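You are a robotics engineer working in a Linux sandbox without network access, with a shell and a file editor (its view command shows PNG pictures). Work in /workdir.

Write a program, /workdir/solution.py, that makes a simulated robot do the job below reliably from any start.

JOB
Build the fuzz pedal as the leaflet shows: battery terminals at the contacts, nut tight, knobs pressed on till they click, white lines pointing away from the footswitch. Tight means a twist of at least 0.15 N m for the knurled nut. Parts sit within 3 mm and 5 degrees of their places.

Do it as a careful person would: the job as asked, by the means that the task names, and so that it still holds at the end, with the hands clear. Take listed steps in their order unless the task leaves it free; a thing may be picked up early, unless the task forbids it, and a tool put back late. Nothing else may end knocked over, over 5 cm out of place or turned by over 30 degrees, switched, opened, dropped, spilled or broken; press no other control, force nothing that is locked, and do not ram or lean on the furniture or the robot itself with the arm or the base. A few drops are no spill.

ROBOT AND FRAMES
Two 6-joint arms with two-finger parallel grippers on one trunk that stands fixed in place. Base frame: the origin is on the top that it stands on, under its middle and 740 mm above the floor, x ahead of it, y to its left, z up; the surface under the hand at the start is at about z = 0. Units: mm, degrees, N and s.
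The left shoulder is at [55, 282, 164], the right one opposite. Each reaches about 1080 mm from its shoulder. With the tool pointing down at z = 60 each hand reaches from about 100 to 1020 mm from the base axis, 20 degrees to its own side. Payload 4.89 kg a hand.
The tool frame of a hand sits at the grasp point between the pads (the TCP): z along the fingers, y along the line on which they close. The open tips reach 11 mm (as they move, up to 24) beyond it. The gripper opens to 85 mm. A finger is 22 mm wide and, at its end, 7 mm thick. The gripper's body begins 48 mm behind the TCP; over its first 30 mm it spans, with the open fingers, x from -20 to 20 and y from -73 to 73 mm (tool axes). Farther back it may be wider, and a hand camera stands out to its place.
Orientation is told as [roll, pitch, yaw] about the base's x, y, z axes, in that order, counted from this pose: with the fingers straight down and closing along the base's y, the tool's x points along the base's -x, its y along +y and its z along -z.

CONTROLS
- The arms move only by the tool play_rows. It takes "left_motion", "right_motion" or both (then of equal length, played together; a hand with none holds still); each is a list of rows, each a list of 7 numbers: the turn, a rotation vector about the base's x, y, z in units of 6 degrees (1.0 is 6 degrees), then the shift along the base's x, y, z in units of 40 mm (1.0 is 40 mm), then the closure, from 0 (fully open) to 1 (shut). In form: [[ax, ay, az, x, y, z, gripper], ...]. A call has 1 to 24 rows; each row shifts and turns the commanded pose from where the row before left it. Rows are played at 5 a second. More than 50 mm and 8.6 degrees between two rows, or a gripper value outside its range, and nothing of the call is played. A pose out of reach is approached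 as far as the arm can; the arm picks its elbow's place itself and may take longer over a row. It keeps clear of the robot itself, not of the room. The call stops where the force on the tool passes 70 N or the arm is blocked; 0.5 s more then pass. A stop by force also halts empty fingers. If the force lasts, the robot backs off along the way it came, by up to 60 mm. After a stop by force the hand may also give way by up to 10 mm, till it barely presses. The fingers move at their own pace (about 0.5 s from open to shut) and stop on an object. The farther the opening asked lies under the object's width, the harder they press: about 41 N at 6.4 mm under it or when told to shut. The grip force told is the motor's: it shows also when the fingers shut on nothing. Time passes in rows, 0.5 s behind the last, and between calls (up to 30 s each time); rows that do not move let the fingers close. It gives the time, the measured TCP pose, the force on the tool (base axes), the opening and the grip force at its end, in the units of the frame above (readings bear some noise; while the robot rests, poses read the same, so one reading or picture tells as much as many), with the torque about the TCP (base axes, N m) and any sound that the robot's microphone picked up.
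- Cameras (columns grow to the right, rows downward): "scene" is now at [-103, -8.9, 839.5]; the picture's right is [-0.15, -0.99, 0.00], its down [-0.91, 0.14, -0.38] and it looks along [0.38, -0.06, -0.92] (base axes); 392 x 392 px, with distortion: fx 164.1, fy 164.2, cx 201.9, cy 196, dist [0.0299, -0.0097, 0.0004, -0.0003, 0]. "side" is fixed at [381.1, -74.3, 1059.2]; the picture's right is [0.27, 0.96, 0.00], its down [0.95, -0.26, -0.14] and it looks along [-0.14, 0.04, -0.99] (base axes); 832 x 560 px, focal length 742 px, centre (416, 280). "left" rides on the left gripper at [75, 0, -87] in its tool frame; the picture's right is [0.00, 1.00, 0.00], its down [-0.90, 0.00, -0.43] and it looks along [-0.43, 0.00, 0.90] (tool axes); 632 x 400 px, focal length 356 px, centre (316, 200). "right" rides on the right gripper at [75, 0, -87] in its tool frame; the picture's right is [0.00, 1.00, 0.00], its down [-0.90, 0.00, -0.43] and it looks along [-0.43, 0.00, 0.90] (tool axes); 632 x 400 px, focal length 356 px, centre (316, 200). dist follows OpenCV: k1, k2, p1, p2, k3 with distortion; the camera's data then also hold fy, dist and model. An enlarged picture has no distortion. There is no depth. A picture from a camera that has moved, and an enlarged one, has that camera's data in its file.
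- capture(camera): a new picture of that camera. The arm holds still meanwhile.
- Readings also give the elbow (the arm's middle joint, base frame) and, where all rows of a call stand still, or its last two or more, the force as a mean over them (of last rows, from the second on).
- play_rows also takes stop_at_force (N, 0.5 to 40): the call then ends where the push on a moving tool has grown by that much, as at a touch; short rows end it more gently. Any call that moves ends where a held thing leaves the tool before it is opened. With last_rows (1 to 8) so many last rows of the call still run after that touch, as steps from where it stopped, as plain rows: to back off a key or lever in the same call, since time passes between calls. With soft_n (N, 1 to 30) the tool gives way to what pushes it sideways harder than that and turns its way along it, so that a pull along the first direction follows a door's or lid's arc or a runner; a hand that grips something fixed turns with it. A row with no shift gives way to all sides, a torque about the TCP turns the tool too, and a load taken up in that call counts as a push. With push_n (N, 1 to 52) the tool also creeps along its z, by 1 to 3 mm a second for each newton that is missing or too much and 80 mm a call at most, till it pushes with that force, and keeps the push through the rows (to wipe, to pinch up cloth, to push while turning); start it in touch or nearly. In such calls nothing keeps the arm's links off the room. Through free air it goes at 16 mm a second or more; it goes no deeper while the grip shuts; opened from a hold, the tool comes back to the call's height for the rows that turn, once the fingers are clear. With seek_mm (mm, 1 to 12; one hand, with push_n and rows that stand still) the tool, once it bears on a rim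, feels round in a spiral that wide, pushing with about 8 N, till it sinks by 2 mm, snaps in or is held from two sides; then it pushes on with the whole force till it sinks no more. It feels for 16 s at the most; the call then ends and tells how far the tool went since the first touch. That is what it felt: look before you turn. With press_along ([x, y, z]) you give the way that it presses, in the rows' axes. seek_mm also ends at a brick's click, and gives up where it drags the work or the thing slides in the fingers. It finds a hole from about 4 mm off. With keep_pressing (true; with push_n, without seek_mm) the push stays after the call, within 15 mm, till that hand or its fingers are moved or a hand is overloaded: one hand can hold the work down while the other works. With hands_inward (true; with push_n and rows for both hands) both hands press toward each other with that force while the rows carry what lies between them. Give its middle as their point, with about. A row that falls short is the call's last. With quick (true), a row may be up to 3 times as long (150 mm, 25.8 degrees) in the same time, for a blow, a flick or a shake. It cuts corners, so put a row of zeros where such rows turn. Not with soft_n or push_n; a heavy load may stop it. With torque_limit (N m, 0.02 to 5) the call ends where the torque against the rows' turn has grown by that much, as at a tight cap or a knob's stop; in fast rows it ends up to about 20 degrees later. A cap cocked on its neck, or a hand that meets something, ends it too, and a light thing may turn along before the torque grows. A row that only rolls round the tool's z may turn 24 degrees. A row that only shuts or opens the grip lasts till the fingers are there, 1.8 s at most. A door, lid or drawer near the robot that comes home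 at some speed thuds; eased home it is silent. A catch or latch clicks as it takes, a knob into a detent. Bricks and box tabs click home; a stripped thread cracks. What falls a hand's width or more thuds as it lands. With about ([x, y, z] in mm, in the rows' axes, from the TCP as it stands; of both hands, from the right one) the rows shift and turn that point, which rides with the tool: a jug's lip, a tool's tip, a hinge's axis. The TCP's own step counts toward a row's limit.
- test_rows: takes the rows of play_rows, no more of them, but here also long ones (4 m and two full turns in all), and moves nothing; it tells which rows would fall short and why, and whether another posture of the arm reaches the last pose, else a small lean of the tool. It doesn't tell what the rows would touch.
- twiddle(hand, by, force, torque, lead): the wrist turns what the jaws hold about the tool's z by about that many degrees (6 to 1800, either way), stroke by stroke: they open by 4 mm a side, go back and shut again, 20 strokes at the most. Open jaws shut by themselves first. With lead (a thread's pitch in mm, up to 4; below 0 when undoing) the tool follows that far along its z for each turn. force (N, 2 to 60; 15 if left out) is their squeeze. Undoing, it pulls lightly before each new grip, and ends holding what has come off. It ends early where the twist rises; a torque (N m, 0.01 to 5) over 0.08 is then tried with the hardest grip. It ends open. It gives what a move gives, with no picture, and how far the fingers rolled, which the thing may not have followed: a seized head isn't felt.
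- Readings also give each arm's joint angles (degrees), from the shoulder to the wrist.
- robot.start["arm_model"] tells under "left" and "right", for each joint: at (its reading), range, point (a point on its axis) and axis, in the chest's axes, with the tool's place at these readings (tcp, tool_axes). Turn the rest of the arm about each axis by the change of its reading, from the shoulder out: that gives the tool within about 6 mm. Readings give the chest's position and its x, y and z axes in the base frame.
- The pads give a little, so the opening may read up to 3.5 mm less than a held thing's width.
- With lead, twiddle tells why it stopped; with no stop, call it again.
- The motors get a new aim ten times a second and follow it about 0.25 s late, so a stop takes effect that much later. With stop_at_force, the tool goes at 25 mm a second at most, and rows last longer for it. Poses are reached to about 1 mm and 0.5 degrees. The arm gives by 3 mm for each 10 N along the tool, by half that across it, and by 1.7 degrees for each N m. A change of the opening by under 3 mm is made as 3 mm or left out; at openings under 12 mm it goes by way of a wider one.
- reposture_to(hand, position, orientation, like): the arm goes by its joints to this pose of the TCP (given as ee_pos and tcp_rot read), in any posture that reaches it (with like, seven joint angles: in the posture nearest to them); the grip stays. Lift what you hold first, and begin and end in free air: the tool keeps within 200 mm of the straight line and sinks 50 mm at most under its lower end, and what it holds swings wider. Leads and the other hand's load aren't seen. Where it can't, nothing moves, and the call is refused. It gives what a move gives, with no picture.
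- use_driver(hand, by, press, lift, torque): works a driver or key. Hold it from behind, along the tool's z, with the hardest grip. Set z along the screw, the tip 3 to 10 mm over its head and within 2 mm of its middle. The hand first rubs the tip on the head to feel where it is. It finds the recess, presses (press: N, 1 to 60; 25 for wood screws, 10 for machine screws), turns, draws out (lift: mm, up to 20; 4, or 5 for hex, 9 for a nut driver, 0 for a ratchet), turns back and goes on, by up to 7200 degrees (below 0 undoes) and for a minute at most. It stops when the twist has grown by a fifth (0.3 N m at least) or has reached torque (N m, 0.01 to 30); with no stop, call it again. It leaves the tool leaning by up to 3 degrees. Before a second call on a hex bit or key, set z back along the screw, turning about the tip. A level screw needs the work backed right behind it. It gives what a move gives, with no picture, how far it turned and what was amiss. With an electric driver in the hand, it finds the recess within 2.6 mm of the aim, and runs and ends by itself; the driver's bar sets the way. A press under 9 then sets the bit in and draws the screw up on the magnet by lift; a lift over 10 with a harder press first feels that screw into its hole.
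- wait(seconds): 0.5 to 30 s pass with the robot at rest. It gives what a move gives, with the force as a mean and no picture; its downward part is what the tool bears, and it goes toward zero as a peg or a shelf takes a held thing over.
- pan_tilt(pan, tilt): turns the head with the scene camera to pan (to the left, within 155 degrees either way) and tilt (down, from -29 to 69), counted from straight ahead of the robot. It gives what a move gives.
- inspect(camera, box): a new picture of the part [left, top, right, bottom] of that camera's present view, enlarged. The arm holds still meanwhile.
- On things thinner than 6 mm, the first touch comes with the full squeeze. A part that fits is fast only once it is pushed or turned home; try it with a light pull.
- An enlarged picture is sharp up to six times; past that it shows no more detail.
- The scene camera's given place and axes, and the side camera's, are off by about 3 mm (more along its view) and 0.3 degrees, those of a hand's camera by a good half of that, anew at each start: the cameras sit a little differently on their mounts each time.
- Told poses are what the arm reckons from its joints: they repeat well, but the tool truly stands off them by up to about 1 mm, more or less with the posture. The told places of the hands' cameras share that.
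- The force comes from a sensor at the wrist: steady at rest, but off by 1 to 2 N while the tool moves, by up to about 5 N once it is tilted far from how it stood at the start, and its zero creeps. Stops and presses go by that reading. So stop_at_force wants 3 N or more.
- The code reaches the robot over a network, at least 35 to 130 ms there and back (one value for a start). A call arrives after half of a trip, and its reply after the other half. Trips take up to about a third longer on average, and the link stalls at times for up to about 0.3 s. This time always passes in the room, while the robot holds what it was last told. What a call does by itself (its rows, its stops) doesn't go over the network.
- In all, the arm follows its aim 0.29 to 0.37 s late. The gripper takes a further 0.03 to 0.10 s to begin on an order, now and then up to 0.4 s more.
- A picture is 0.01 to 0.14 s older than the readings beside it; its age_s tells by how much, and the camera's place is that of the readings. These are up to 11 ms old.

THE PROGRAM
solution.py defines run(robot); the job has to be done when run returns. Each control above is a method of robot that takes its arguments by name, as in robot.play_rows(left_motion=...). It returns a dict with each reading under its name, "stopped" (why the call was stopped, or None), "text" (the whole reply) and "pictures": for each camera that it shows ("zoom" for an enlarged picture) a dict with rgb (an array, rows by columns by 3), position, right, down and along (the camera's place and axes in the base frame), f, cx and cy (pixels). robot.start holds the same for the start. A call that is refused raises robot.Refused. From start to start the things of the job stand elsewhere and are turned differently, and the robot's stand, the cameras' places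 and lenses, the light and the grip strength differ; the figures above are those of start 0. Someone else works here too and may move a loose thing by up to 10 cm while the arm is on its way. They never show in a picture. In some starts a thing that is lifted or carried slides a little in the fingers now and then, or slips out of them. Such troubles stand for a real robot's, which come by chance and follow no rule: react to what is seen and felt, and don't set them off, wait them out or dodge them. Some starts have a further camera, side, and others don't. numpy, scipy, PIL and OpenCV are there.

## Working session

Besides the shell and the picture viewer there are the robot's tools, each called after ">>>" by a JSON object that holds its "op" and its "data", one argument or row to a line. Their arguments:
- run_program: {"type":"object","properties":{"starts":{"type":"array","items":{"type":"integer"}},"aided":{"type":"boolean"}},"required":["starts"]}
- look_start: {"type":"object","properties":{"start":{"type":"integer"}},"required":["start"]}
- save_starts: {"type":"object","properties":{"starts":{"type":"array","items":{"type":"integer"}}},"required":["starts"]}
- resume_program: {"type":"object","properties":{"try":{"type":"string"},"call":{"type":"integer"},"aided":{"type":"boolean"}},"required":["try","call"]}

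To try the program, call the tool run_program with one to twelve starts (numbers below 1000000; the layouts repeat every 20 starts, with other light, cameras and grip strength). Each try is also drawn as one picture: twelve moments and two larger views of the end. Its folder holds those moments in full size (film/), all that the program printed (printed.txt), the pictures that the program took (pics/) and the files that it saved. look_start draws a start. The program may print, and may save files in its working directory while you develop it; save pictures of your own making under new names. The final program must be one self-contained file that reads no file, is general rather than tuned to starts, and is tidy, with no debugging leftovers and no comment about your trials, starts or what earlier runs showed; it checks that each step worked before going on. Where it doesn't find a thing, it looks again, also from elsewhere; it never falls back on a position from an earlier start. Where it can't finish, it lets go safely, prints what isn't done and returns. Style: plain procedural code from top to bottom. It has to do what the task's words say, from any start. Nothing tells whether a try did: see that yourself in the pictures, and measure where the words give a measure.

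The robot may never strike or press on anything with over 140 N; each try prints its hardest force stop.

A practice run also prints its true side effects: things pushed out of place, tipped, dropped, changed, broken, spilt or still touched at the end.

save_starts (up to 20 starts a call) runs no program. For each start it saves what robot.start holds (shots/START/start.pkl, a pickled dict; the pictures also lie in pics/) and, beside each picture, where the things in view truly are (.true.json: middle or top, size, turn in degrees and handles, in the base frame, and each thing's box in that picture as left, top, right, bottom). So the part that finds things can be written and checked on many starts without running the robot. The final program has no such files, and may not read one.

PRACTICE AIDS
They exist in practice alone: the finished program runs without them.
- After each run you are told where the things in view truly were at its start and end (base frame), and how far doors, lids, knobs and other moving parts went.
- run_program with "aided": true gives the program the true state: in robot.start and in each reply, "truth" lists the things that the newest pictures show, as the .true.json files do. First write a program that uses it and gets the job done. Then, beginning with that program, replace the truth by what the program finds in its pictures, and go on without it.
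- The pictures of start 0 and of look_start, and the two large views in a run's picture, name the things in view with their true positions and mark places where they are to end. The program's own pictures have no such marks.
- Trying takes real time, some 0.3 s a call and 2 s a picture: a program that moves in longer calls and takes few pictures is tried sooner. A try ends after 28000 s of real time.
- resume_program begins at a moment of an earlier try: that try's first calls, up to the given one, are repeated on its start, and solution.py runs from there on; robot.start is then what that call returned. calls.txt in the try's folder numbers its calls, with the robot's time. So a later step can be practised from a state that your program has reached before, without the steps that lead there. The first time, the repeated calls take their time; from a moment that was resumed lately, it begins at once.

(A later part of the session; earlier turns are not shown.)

View /workdir/pics/scenes.png

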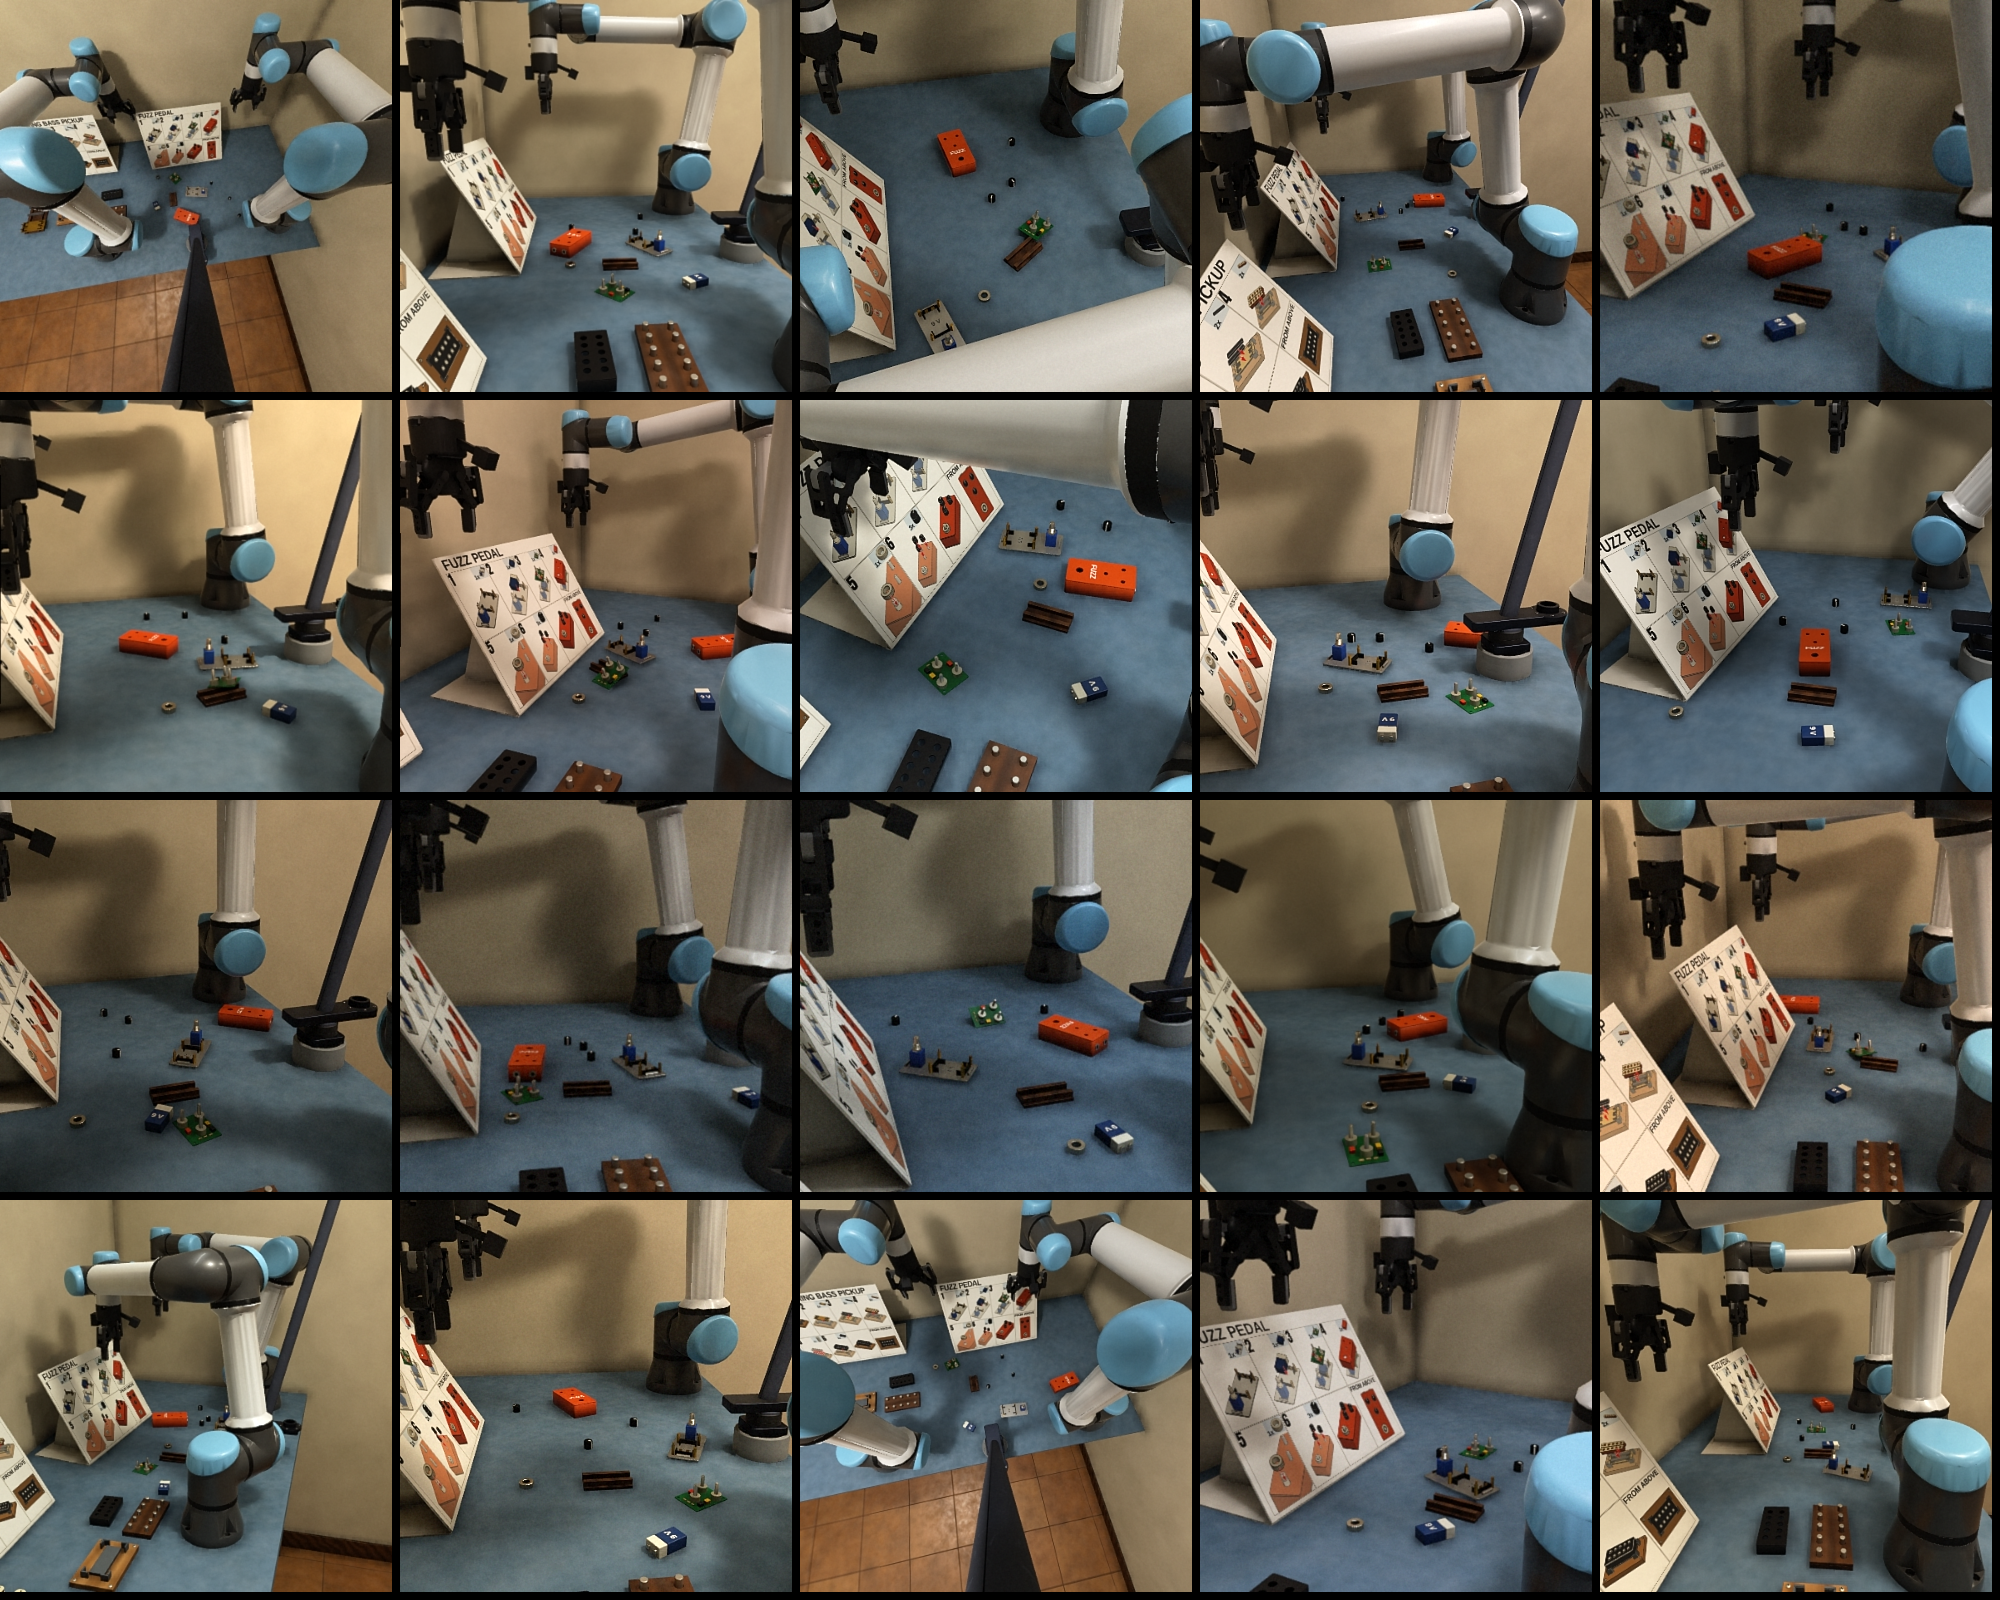

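```bash
cd /workdir; mkdir -p dev; cat > dev/base.py <<'EOF'
import numpy as np, cv2, time, os, pickle, json
from scipy.spatial.transform import Rotation as Rot
R0 = np.diag([-1.0, 1.0, -1.0])
class S: pass
def rot(yaw=0, pitch=0, roll=0):
    return Rot.from_euler('xyz', [roll, pitch, yaw], degrees=True).as_matrix() @ R0
def init(robot):
    S.robot = robot; S.last = robot.start; S.grip = {'left': 0.0, 'right': 0.0}
def pose(h):
    r = S.last[h + '_tcp_rot']
    return np.array(S.last[h + '_ee_pos'], float), rot(r[2], r[1], r[0])
def call(name, **kw):
    t=time.time()
    r = getattr(S.robot, name)(**kw)
    if 'left_ee_pos' in r: S.last = r
    return r
def rows_to(h, p, R, step=40, turn=8, g=None):
    p0, Rc = pose(h)
    d = np.array(p, float) - p0
    w = Rot.from_matrix(R @ Rc.T).as_rotvec(degrees=True)
    n = int(max(1, np.ceil(np.linalg.norm(d) / step), np.ceil(np.linalg.norm(w) / turn)))
    if g is not None: S.grip[h] = g
    return [list(w / n / 6) + list(d / n / 40) + [S.grip[h]]] * n
def move(h, p, R=None, step=40, g=None, **kw):
    if R is None: R = pose(h)[1]
    rows = rows_to(h, p, R, step, g=g)
    for i in range(0, len(rows), 24):
        r = call('play_rows', **{h + '_motion': rows[i:i + 24]}, **kw)
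        if r['stopped']:
            print('stopped', r['stopped']); break
    return r
def show(h, tag=''):
    r = S.last
    print(tag, h, 't', r['clock'], r[h + '_ee_pos'], r[h + '_tcp_rot'], 'F', r[h + '_contact_force'], 'T', r[h+'_ft_torque'], 'w', r[h + '_width'], r[h+'_gripper_force'], 'J', r[h + '_joint angles'], r['stopped'])
def save(name, pic):
    cv2.imwrite(name + '.png', pic['rgb'][:, :, ::-1])
    pickle.dump(pic, open(name + '.pkl', 'wb'))
def project(pic, P):
    d = np.asarray(P, float) - pic['position']
    z = d @ pic['along']
    return np.stack([pic['cx'] + pic['f'] * (d @ pic['right']) / z, pic['cy'] + pic['f'] * (d @ pic['down']) / z], -1)
EOF
cat > dev/e1.py <<'EOF'
def run(robot):
    init(robot)
    print(os.getcwd(), os.listdir('.'))
    print(robot.start.get('truth'))
    t=time.time()
    r = move('left', [450, 266, 330]); show('left'); print(time.time()-t, list(r), list(r['pictures'])); print(r['text'])
    r = move('left', [400, 0, 250], rot(0, -25)); show('left')
    t=time.time()
    r = call('capture', camera='left'); print(time.time()-t, list(r)); print(r['text'])
    pic = r['pictures']['left']
    # leaflet panels
    for i, (y, z) in enumerate([(y, z) for z in (185, 70) for y in (145, 45, -55, -155)]):
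        x = 467 + z * 0.53
        u, v = project(pic, [x, y, z])
        t=time.time()
        r = call('inspect', camera='left', box=[int(u - 85), int(max(0,v - 85)), int(u + 85), int(min(400,v + 85))])
        z = r['pictures']['zoom']
        print(time.time()-t, z['rgb'].shape, z['f'], z['cx'], z['cy'], z['along'], r['text'])
EOF
cat dev/base.py dev/e1.py > solution.py
```

```text
(no output)
```

>>> {"op": "run_program", "data": {
  "starts": [0],
  "aided": true
}}

```text
start 0: the program ran to its end; ended at 5 s after 11 calls; force stops 0; side effects: none; picture: runs/002_start0/film.png
truly, at the start (base frame, mm): pedal chassis middle [277.0, -37.0, 29.0], turned -11.0 degrees; block battery middle [227.0, 186.0, 9.0], turned 108.0 degrees; circuit board middle [384.0, 74.0, 15.0], turned -56.0 degrees; pedal shell middle [137.0, 34.0, 16.0], turned -29.0 degrees; knurled nut middle [404.0, 171.0, 5.0], turned 60.0 degrees; pointer knob middle [108.0, -238.0, 8.0], turned 43.0 degrees; pointer knob middle [210.0, -210.0, 8.0], turned 67.0 degrees; pointer knob middle [317.0, -127.0, 8.0], turned -83.0 degrees; pedal leaflet middle [564.0, -8.0, 133.0], turned -89.0 degrees; pickup leaflet middle [577.0, 610.0, 133.0], turned -90.0 degrees; pickup cover middle [328.0, 420.0, 10.0], turned -87.0 degrees; steel pole middle [243.0, 360.0, 17.0], turned -90.0 degrees; steel pole middle [243.0, 390.0, 17.0], turned -90.0 degrees
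truly, at the end (base frame, mm): pedal chassis middle [277.0, -37.0, 29.0], turned -11.0 degrees; block battery middle [227.0, 186.0, 9.0], turned 108.0 degrees; circuit board middle [384.0, 74.0, 15.0], turned -56.0 degrees; pedal shell middle [137.0, 34.0, 16.0], turned -29.0 degrees; knurled nut middle [404.0, 171.0, 5.0], turned 60.0 degrees; pointer knob middle [108.0, -238.0, 8.0], turned 43.0 degrees; pointer knob middle [210.0, -210.0, 8.0], turned 67.0 degrees; pointer knob middle [317.0, -127.0, 8.0], turned -83.0 degrees; pedal leaflet middle [564.0, -8.0, 133.0], turned -89.0 degrees; board rest middle [253.0, 95.0, 8.0], turned -90.0 degrees
.0 J [2.9, -13.0, 0.0, 103.9, 91.1, 90.0, 2.9] None
0.8004846572875977 ['stopped', 'text', 'clock', 'left_ee_pos', 'left_tcp_rot', 'left_contact_force', 'left_ft_torque', 'left_width', 'left_gripper_force', 'left_joint angles', 'left_elbow', 'right_ee_pos', 'right_tcp_rot', 'right_contact_force', 'right_ft_torque', 'right_width', 'right_gripper_force', 'right_joint angles', 'right_elbow', "left joints allow a turn about the tool's z of", 'chest position', 'chest axes', 'head pan, tilt', 'truth', 'pictures'] []
clock: 1.7
left_ee_pos: [449.9, 266.0, 329.8]
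left_tcp_rot: [0.0, -0.2, 0.0]
left_contact_force: [-0.1, -0.1, -0.2]
left_ft_torque: [0.03, 0.01, -0.01]
left_width: 85.2
left_gripper_force: 0.0
left_joint angles: [2.9, -13.0, 0.0, 103.9, 91.1, 90.0, 2.9]
left_elbow: [-35.9, 418.0, 578.1]
right_ee_pos: [526.5, -305.4, 295.5]
right_tcp_rot: [0.0, 0.1, 0.0]
right_contact_force: [0.1, 0.0, 0.1]
right_ft_torque: [0.0, 0.01, 0.01]
right_width: 85.2
right_gripper_force: 0.0
right_joint angles: [-2.4, -3.7, 0.0, 101.1, 97.4, 90.0, -2.4]
right_elbow: [33.0, -411.8, 588.0]
left joints allow a turn about the tool's z of: [170.0, -170.0]
chest position: [0.1, 0.0, 164.1]
chest axes: [[1.0, 0.0001, 0.0], [-0.0001, 1.0, 0.0], [0.0, 0.0, 1.0]]
head pan, tilt: [-8.9, 67.4]
 left t 4.0 [400.1, 0.1, 249.5] [0.2, -24.9, 0.2] F [-0.5, -0.2, 0.2] T [0.05, -0.06, 0.01] w 85.2 0.0 J [44.4, 1.1, 0.0, 111.6, 130.8, 107.4, 41.8] None
0.4691133499145508 ['stopped', 'text', 'taken', 'truth', 'pictures']
taken
0.36326122283935547 (400, 632, 3) 837.4 -111.5 -51.8 [ 0.7712  0.0039 -0.6366] 2.35 times; it has an f, cx and cy of its own
0.32248616218566895 (400, 632, 3) 837.4 184.2 -51.8 [ 0.7712  0.0035 -0.6366] 2.35 times; it has an f, cx and cy of its own
0.36629199981689453 (400, 632, 3) 837.4 483.1 -54.1 [ 0.7711  0.0032 -0.6367] 2.35 times; it has an f, cx and cy of its own
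0.3773956298828125 (400, 632, 3) 837.4 743.5 -54.1 [ 0.7711  0.003  -0.6367] 2.35 times; it has an f, cx and cy of its own
0.33788609504699707 (400, 632, 3) 837.4 -76.9 315.3 [ 0.7708  0.0032 -0.637 ] 2.35 times; it has an f, cx and cy of its own
0.346515417098999 (400, 632, 3) 837.4 196.0 317.6 [ 0.7708  0.0031 -0.637 ] 2.35 times; it has an f, cx and cy of its own
0.3090090751647949 (400, 632, 3) 837.4 468.9 317.6 [ 0.7708  0.003  -0.6371] 2.35 times; it has an f, cx and cy of its own
0.3121376037597656 (400, 632, 3) 837.4 743.5 317.6 [ 0.7708  0.0029 -0.6371] 2.35 times; it has an f, cx and cy of its own
```

```bash
cd /workdir; ls -R runs/002_start0 | head -50; head -c 600 runs/002_start0/printed.txt; cat runs/002_start0/calls.txt | cut -c1-200; python3 -c "
from PIL import Image
import glob
fs=sorted(glob.glob('runs/002_start0/pics/*zoom*.png'))
W=Image.new('RGB',(1600,800))
for i,f in enumerate(fs):
    W.paste(Image.open(f).crop((116,0,516,400)).rotate(180),((i%4)*400,(i//4)*400))
W.save('pics/leaflet.png')
"
```

```text
runs/002_start0:
calls.txt
film
film.png
pics
printed.txt
solution.py

runs/002_start0/film:
00_0s.png
01_0s.png
02_0s.png
03_0s.png
04_0s.png
05_0s.png
06_5s.png
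07_5s.png
08_5s.png
09_5s.png
10_5s.png
11_5s.png

runs/002_start0/pics:
000_left.json
000_left.png
000_right.json
000_right.png
000_scene.json
000_scene.png
000_side.json
000_side.png
003_left.json
003_left.png
004_zoom.json
004_zoom.png
005_zoom.json
005_zoom.png
006_zoom.json
006_zoom.png
007_zoom.json
007_zoom.png
008_zoom.json
008_zoom.png
009_zoom.json
009_zoom.png
010_zoom.json
010_zoom.png
011_zoom.json
011_zoom.png
/workdir/runs/002_start0 ['.link', 'solution.py', 'printed.txt', 'pics']
[{'name': 'pedal chassis', 'centre': [277.0, -37.0, 29.0], 'size': [58.0, 120.0, 58.0], 'yaw': -11.0, 'tilt': 0, 'foot_top_z': [0.0, 58.0]}, {'name': 'block battery', 'centre': [227.0, 186.0, 9.0], 'size': [26.0, 51.0, 18.0], 'yaw': 108.0, 'tilt': 0, 'foot_top_z': [0.0, 18.0]}, {'name': 'circuit board', 'centre': [384.0, 74.0, 15.0], 'size': [50.0, 66.0, 29.0], 'yaw': -56.0, 'tilt': 0, 'foot_top_z': [0.0, 29.0]}, {'name': 'pedal shell', 'centre': [137.0, 34.0, 16.0], 'size': [58.0, 120.0, 33.0], 'yaw': -29.0, 'tilt': 0, '1 1.7 s play_rows
2 4.0 s play_rows
3 4.1 s capture
4 4.2 s inspect
5 4.2 s inspect
6 4.3 s inspect
7 4.3 s inspect
8 4.4 s inspect
9 4.5 s inspect
10 4.5 s inspect
11 4.6 s inspect
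```

View /workdir/pics/leaflet.png

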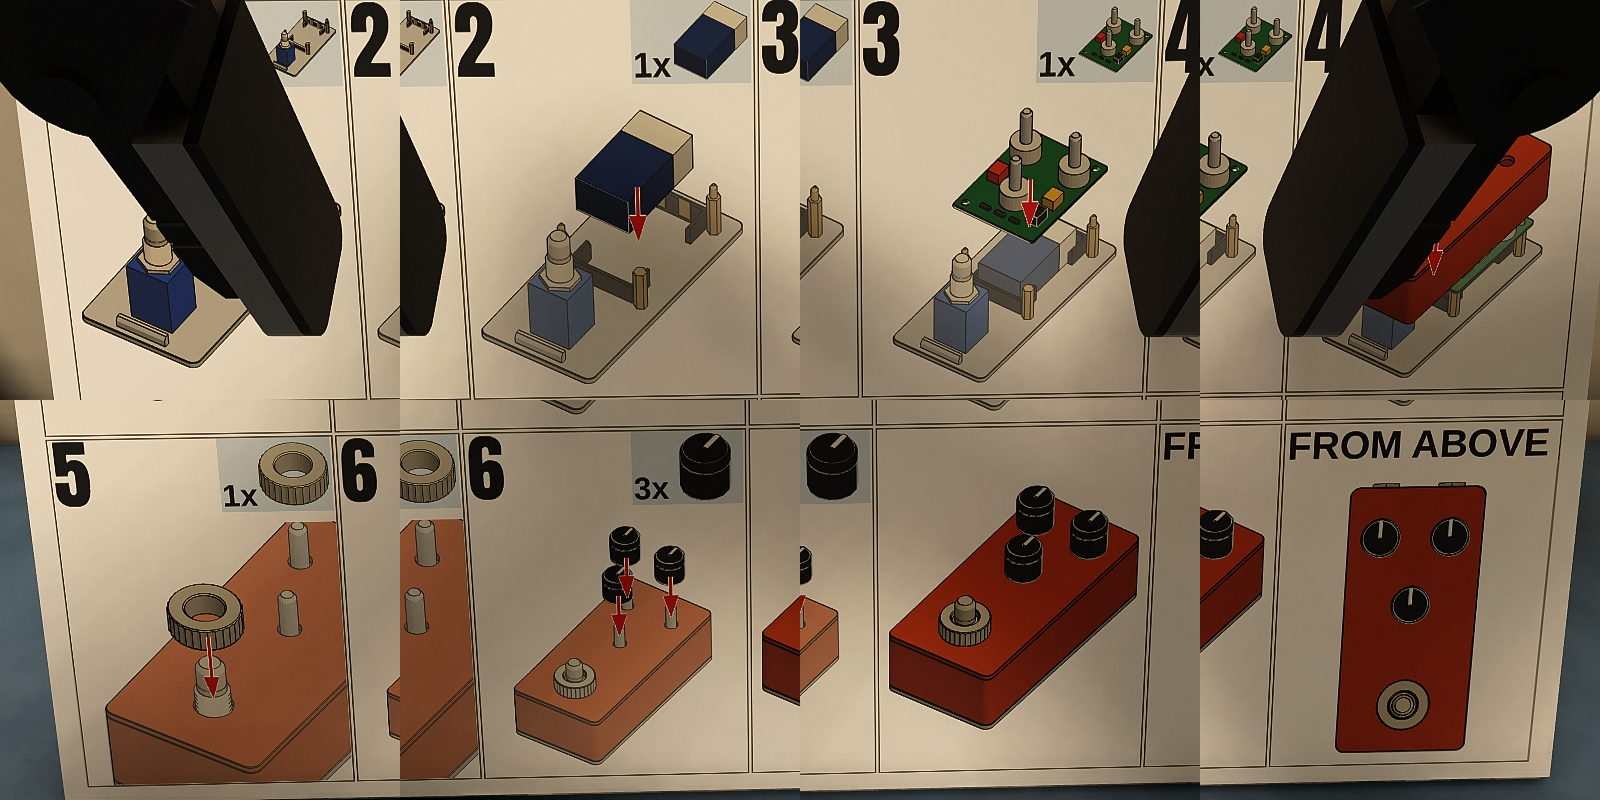

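```bash
cd /workdir; cat >> dev/base.py <<'EOF'
CAM_P = np.array([75.0, 0, -87.0]); CAM_A = np.array([-0.431, 0, 0.902])
def look_at(h, T, dist, yaw, pitch):
    R = rot(yaw, pitch)
    p = np.array(T, float) - R @ (CAM_P + CAM_A * dist)
    return p, R
def zoom(h, T, half, name=None):
    p, R = pose(h)
    pic = dict(position=p + R @ CAM_P, right=R[:, 1], down=R @ np.array([-0.902, 0, -0.431]), along=R @ CAM_A, f=355.9, cx=316, cy=200)
    u, v = project(pic, T)
    s = half * 355.9 / ((np.array(T) - pic['position']) @ pic['along'])
    w, hh = s * 1.58, s
    u = np.clip(u, w, 632 - w); v = np.clip(v, hh, 400 - hh)
    r = call('inspect', camera=h, box=[int(u - w), int(v - hh), int(u + w), int(v + hh)])
    z = r['pictures']['zoom']; z['tcp'] = p; z['R'] = R; z['hand'] = h
    if name: save(name, z)
    return z
def truth(name):
    return [t for t in S.robot.start['truth'] if t['name'] == name]
EOF
cat > dev/e2.py <<'EOF'
def run(robot):
    init(robot)
    move('right', [450, -400, 350])
    h = 'left'
    move(h, [450, 266, 330])
    move(h, [300, 0, 250])
    for nm, z, half in [('pedal chassis', 15, 42), ('circuit board', 10, 36), ('block battery', 9, 32), ('pedal shell', 25, 44), ('knurled nut', 5, 22)]:
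        t = truth(nm)[0]
        T = np.array([t['centre'][0], t['centre'][1], z])
        y0 = (t['yaw'] + 90) % 180 - 90
        views = [(y0, 25.5, 200), (y0, 0, 190), (y0, -25, 200)]
        if nm in ('pedal chassis',): views += [(y0 - 90, 0, 190), (y0 - 90, -25, 210), (y0, 0, 190), (y0 + 90, 0, 190), (y0 + 90, -25, 210), (y0+130, 0, 190)]
        if nm in ('circuit board', 'block battery'): views += [(y0 + 90, 0, 190), (y0 + 90, -25, 200)]
        for i, (yaw, pitch, dist) in enumerate(views):
            p, R = look_at(h, T, dist, yaw, pitch)
            if i == 0: move(h, [p[0], p[1], 180], rot(yaw))
            move(h, p, R); show(h, nm)
            zoom(h, T, half, 'v_%s_%d' % (nm.split()[1], i))
        p, R = pose(h)
        move(h, [p[0], p[1], 180], rot(0))
    h = 'right'
    move('left', [400, 350, 300])
    move(h, [300, -250, 250])
    t = truth('pointer knob')[2]
    T = np.array(t['centre'])
    for i, (yaw, pitch, dist) in enumerate([(0, 25.5, 170), (0, 0, 160), (0, -25, 190), (90, -25, 190)]):
        p, R = look_at(h, T, dist, yaw, pitch)
        move(h, p, R); show(h, 'knob')
        zoom(h, T, 18, 'v_knob_%d' % i)
EOF
cat dev/base.py dev/e2.py > solution.py
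```

```text
(no output)
```

>>> {"op": "run_program", "data": {
  "starts": [0],
  "aided": true
}}

```text
start 0: the program ran to its end; ended at 88 s after 73 calls; force stops 0; side effects: none; picture: runs/003_start0/film.png
truly, at the start (base frame, mm): pedal chassis middle [277.0, -37.0, 29.0], turned -11.0 degrees; block battery middle [227.0, 186.0, 9.0], turned 108.0 degrees; circuit board middle [384.0, 74.0, 15.0], turned -56.0 degrees; pedal shell middle [137.0, 34.0, 16.0], turned -29.0 degrees; knurled nut middle [404.0, 171.0, 5.0], turned 60.0 degrees; pointer knob middle [108.0, -238.0, 8.0], turned 43.0 degrees; pointer knob middle [210.0, -210.0, 8.0], turned 67.0 degrees; pointer knob middle [317.0, -127.0, 8.0], turned -83.0 degrees; pedal leaflet middle [564.0, -8.0, 133.0], turned -89.0 degrees; pickup leaflet middle [577.0, 610.0, 133.0], turned -90.0 degrees; pickup cover middle [328.0, 420.0, 10.0], turned -87.0 degrees; steel pole middle [243.0, 360.0, 17.0], turned -90.0 degrees; steel pole middle [243.0, 390.0, 17.0], turned -90.0 degrees
truly, at the end (base frame, mm): pedal chassis middle [277.0, -37.0, 29.0], turned -11.0 degrees; block battery middle [227.0, 186.0, 9.0], turned 108.0 degrees; circuit board middle [384.0, 74.0, 15.0], turned -56.0 degrees; pedal shell middle [137.0, 34.0, 16.0], turned -29.0 degrees; knurled nut middle [404.0, 171.0, 5.0], turned 60.0 degrees; pointer knob middle [108.0, -238.0, 8.0], turned 43.0 degrees; pointer knob middle [210.0, -210.0, 8.0], turned 67.0 degrees; pointer knob middle [352.0, -80.0, 8.0], turned -64.0 degrees; board rest middle [253.0, 95.0, 8.0], turned -90.0 degrees; pedal leaflet middle [564.0, -8.0, 133.0], turned -89.0 degrees; pickup cover middle [328.0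, 420.0, 10.0], turned -87.0 degrees; steel pole middle [243.0, 360.0, 17.0], turned -90.0 degrees; steel pole middle [243.0, 390.0, 17.0], turned -90.0 degrees; steel pole middle [243.0, 420.0, 17.0], turned -90.0 degrees; steel pole middle [243.0, 450.0, 17.0], turned -90.0 degrees; steel pole middle [203.0, 360.0, 17.0], turned -90.0 degrees
tery left t 48.1 [235.9, 157.0, 99.0] [0.2, 25.7, -72.0] F [0.4, -0.5, -0.1] T [0.06, 0.06, 0.03] w 85.2 0.1 J [41.6, -1.4, 0.0, 128.0, 104.1, 102.9, -27.9] None
block battery left t 49.7 [225.5, 192.4, 93.6] [-0.2, 0.0, -72.0] F [0.0, -0.7, -0.2] T [0.1, 0.01, 0.0] w 85.2 0.1 J [25.4, -25.3, 0.0, 148.1, 122.7, 89.9, -46.6] None
block battery left t 51.1 [216.0, 217.1, 90.3] [0.2, -15.5, -72.1] F [0.1, -0.2, -0.5] T [0.02, 0.02, -0.01] w 85.2 0.1 J [3.1, -51.0, 0.0, 158.5, 113.4, 75.6, -68.2] None
block battery left t 54.3 [221.4, 184.3, 93.5] [-0.1, 0.4, 18.3] F [-0.3, -0.2, -0.1] T [0.01, -0.03, 0.01] w 85.2 0.1 J [27.3, -24.3, 0.0, 147.7, 123.1, 89.6, 45.6] None
block battery left t 55.8 [180.3, 170.8, 89.5] [0.0, -25.3, 18.0] F [-0.2, -0.7, 0.1] T [0.13, -0.03, 0.05] w 85.2 0.0 J [57.2, -18.4, 0.0, 152.1, 140.5, 114.4, 73.8] None
pedal shell left t 60.6 [163.1, 19.7, 114.8] [-0.2, 25.7, -29.0] F [0.4, -0.2, 0.3] T [-0.01, 0.08, 0.02] w 85.2 0.0 J [50.7, 6.9, 0.0, 115.9, 98.8, 80.6, 19.7] None
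pedal shell left t 62.2 [130.9, 37.4, 109.6] [-0.1, 0.1, -29.0] F [0.3, -0.9, -0.3] T [0.14, 0.02, 0.02] w 85.2 0.0 J [59.2, -6.6, 0.0, 133.3, 126.7, 89.9, 30.3] None
pedal shell left t 63.8 [93.5, 58.2, 105.0] [0.1, -25.2, -28.9] F [-0.2, -0.1, 0.2] T [0.07, -0.01, 0.01] w 85.2 0.0 J [75.4, -9.7, 0.0, 147.4, 155.6, 108.0, 43.6] None
knurled nut left t 69.6 [418.8, 196.5, 94.2] [-0.3, 25.3, 59.9] F [0.6, 0.2, -0.2] T [-0.04, 0.08, -0.03] w 85.2 0.2 J [-0.1, 1.7, 0.0, 128.5, 117.1, 68.2, 57.4] None
knurled nut left t 71.2 [400.0, 165.3, 90.0] [-0.1, -0.1, 59.9] F [0.4, -0.1, 0.0] T [0.04, 0.06, 0.02] w 85.2 0.1 J [18.5, 0.9, 0.0, 130.1, 131.1, 90.1, 78.5] None
knurled nut left t 72.8 [379.3, 127.5, 84.3] [0.0, -24.9, 60.1] F [-0.3, -1.2, 0.7] T [0.14, -0.02, 0.03] w 85.2 0.0 J [38.1, 8.9, 0.0, 125.4, 130.5, 114.6, 99.0] None
knob right t 81.3 [347.2, -127.3, 67.1] [-0.2, 25.7, 0.2] F [-2.1, 0.9, -1.0] T [-0.1, -0.24, 0.06] w 85.2 0.0 J [21.0, 11.1, 0.0, 119.4, 106.3, 81.3, 18.9] None
knob right t 82.9 [323.6, -127.0, 66.3] [0.4, -0.1, -0.2] F [-0.5, -0.1, -1.4] T [0.02, -0.08, 0.0] w 85.2 0.0 J [27.9, -0.6, 0.0, 136.4, 136.1, 89.7, 28.1] None
knob right t 84.4 [275.0, -126.8, 81.3] [0.2, -25.1, -0.2] F [0.7, 0.0, -0.9] T [0.0, 0.04, 0.03] w 85.2 0.0 J [43.7, -5.3, 0.0, 149.7, 163.2, 107.0, 41.0] None
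knob right t 87.6 [317.2, -168.9, 80.6] [-0.5, -25.2, 90.4] F [-1.3, 0.6, -0.6] T [-0.08, -0.15, -0.11] w 85.2 0.0 J [3.1, -15.5, 0.0, 150.5, 136.7, 64.8, -86.8] None
```

```bash
cd /workdir; cat > dev/mont.py <<'EOF'
import sys
from PIL import Image
out=sys.argv[1]; n=int(sys.argv[2]); fs=sys.argv[3:]
ims=[Image.open(f) for f in fs]
w=max(i.width for i in ims); h=max(i.height for i in ims)
W=Image.new('RGB',(w*n,h*((len(ims)+n-1)//n)))
for i,im in enumerate(ims): W.paste(im,((i%n)*w,(i//n)*h))
if W.width>1900: W=W.resize((1900,int(W.height*1900/W.width)),Image.LANCZOS)
W.save(out)
EOF
R=runs/003_start0; python3 dev/mont.py pics/m1.png 3 $R/v_chassis_?.png; python3 dev/mont.py pics/m2.png 3 $R/v_board_?.png $R/v_nut_1.png $R/v_battery_?.png $R/v_nut_2.png; cat $R/printed.txt | cut -c1-200 | head -16
```

```text
pedal chassis left t 8.6 [306.2, -42.2, 104.9] [-0.1, 25.4, -11.1] F [0.6, 0.1, 0.1] T [-0.04, 0.1, 0.03] w 85.2 0.0 J [41.1, 20.6, 0.0, 100.1, 98.4, 77.5, 27.6] None
pedal chassis left t 10.2 [270.1, -35.5, 99.3] [0.0, -0.1, -10.7] F [0.2, -0.3, -0.3] T [0.05, 0.04, 0.0] w 85.2 0.1 J [49.8, 10.1, 0.0, 117.9, 128.1, 90.0, 39.1] None
pedal chassis left t 11.7 [228.5, -28.2, 93.8] [0.0, -25.0, -11.1] F [0.1, -0.9, 0.0] T [0.15, -0.01, 0.07] w 85.2 0.1 J [63.0, 8.5, 0.0, 131.2, 155.7, 109.5, 49.1] None
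pedal chassis left t 15.0 [278.6, -30.0, 100.5] [0.2, 0.2, -101.2] F [-0.1, 0.0, -0.3] T [0.0, -0.01, -0.01] w 85.2 0.0 J [48.7, 9.8, 0.0, 118.0, 127.8, 90.3, -52.5] None
pedal chassis left t 16.6 [288.6, 18.6, 101.4] [0.1, -25.3, -100.9] F [0.1, 0.3, -0.8] T [-0.1, 0.01, 0.0] w 85.2 0.0 J [30.3, -0.5, 0.0, 137.0, 145.5, 66.3, -68.7] None
pedal chassis left t 19.8 [270.4, -35.0, 98.7] [-0.2, 0.2, -10.7] F [0.0, -0.2, -0.2] T [0.02, 0.02, 0.0] w 85.2 0.0 J [49.5, 10.0, 0.0, 118.1, 128.1, 89.7, 38.8] None
pedal chassis left t 22.9 [274.9, -43.4, 99.9] [-0.1, 0.1, 78.7] F [0.1, -0.3, -0.5] T [0.04, 0.01, 0.02] w 85.2 0.0 J [49.9, 11.1, 0.0, 116.5, 127.8, 90.0, 128.6] None
pedal chassis left t 24.5 [266.1, -93.6, 101.1] [0.0, -24.9, 79.1] F [0.0, -0.7, 0.4] T [0.08, 0.03, 0.01] w 85.2 0.1 J [61.0, 26.6, 0.0, 92.3, 99.3, 105.7, 142.8] None
pedal chassis left t 26.6 [280.5, -42.9, 99.3] [0.1, -0.2, 118.9] F [-0.1, -0.4, -0.2] T [0.05, -0.03, 0.01] w 85.2 0.0 J [49.4, 11.5, 0.0, 116.0, 127.3, 90.0, 168.3] None
circuit board left t 34.0 [400.2, 48.4, 99.8] [-0.1, 25.7, -56.1] F [0.8, -0.3, 0.2] T [0.02, 0.13, 0.05] w 85.2 0.1 J [36.2, 22.5, 0.0, 97.7, 95.9, 98.4, -18.1] None
circuit board left t 35.6 [380.4, 80.0, 94.2] [0.3, 0.0, -55.9] F [0.3, -0.7, 0.0] T [0.12, 0.04, 0.03] w 85.2 0.1 J [30.2, 6.2, 0.0, 123.5, 129.8, 90.2, -25.7] None
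circuit board left t 37.2 [357.0, 114.8, 89.2] [0.0, -25.1, -55.9] F [-0.1, -0.1, -0.3] T [0.03, -0.03, 0.01] w 85.2 0.1 J [18.3, -4.3, 0.0, 147.5, 163.5, 75.0, -34.9] None
circuit board left t 40.3 [377.6, 70.3, 94.6] [-0.3, 0.3, 34.0] F [0.0, 0.5, -0.5] T [-0.08, 0.0, 0.01] w 85.2 0.0 J [31.1, 6.7, 0.0, 122.9, 129.7, 89.6, 65.1] None
circuit board left t 41.9 [343.4, 46.2, 90.2] [0.0, -25.3, 34.0] F [-0.1, -1.1, 0.4] T [0.16, -0.01, 0.06] w 85.2 0.1 J [49.0, 10.8, 0.0, 124.4, 138.5, 115.1, 82.3] None
block battery left t 48.1 [235.9, 157.0, 99.0] [0.2, 25.7, -72.0] F [0.4, -0.5, -0.1] T [0.06, 0.06, 0.03] w 85.2 0.1 J [41.6, -1.4, 0.0, 128.0, 104.1, 102.9, -27.9] None
block battery left t 49.7 [225.5, 192.4, 93.6] [-0.2, 0.0, -72.0] F [0.0, -0.7, -0.2] T [0.1, 0.01, 0.0] w 85.2 0.1 J [25.4, -25.3, 0.0, 148.1, 122.7, 89.9, -46.6] None
```

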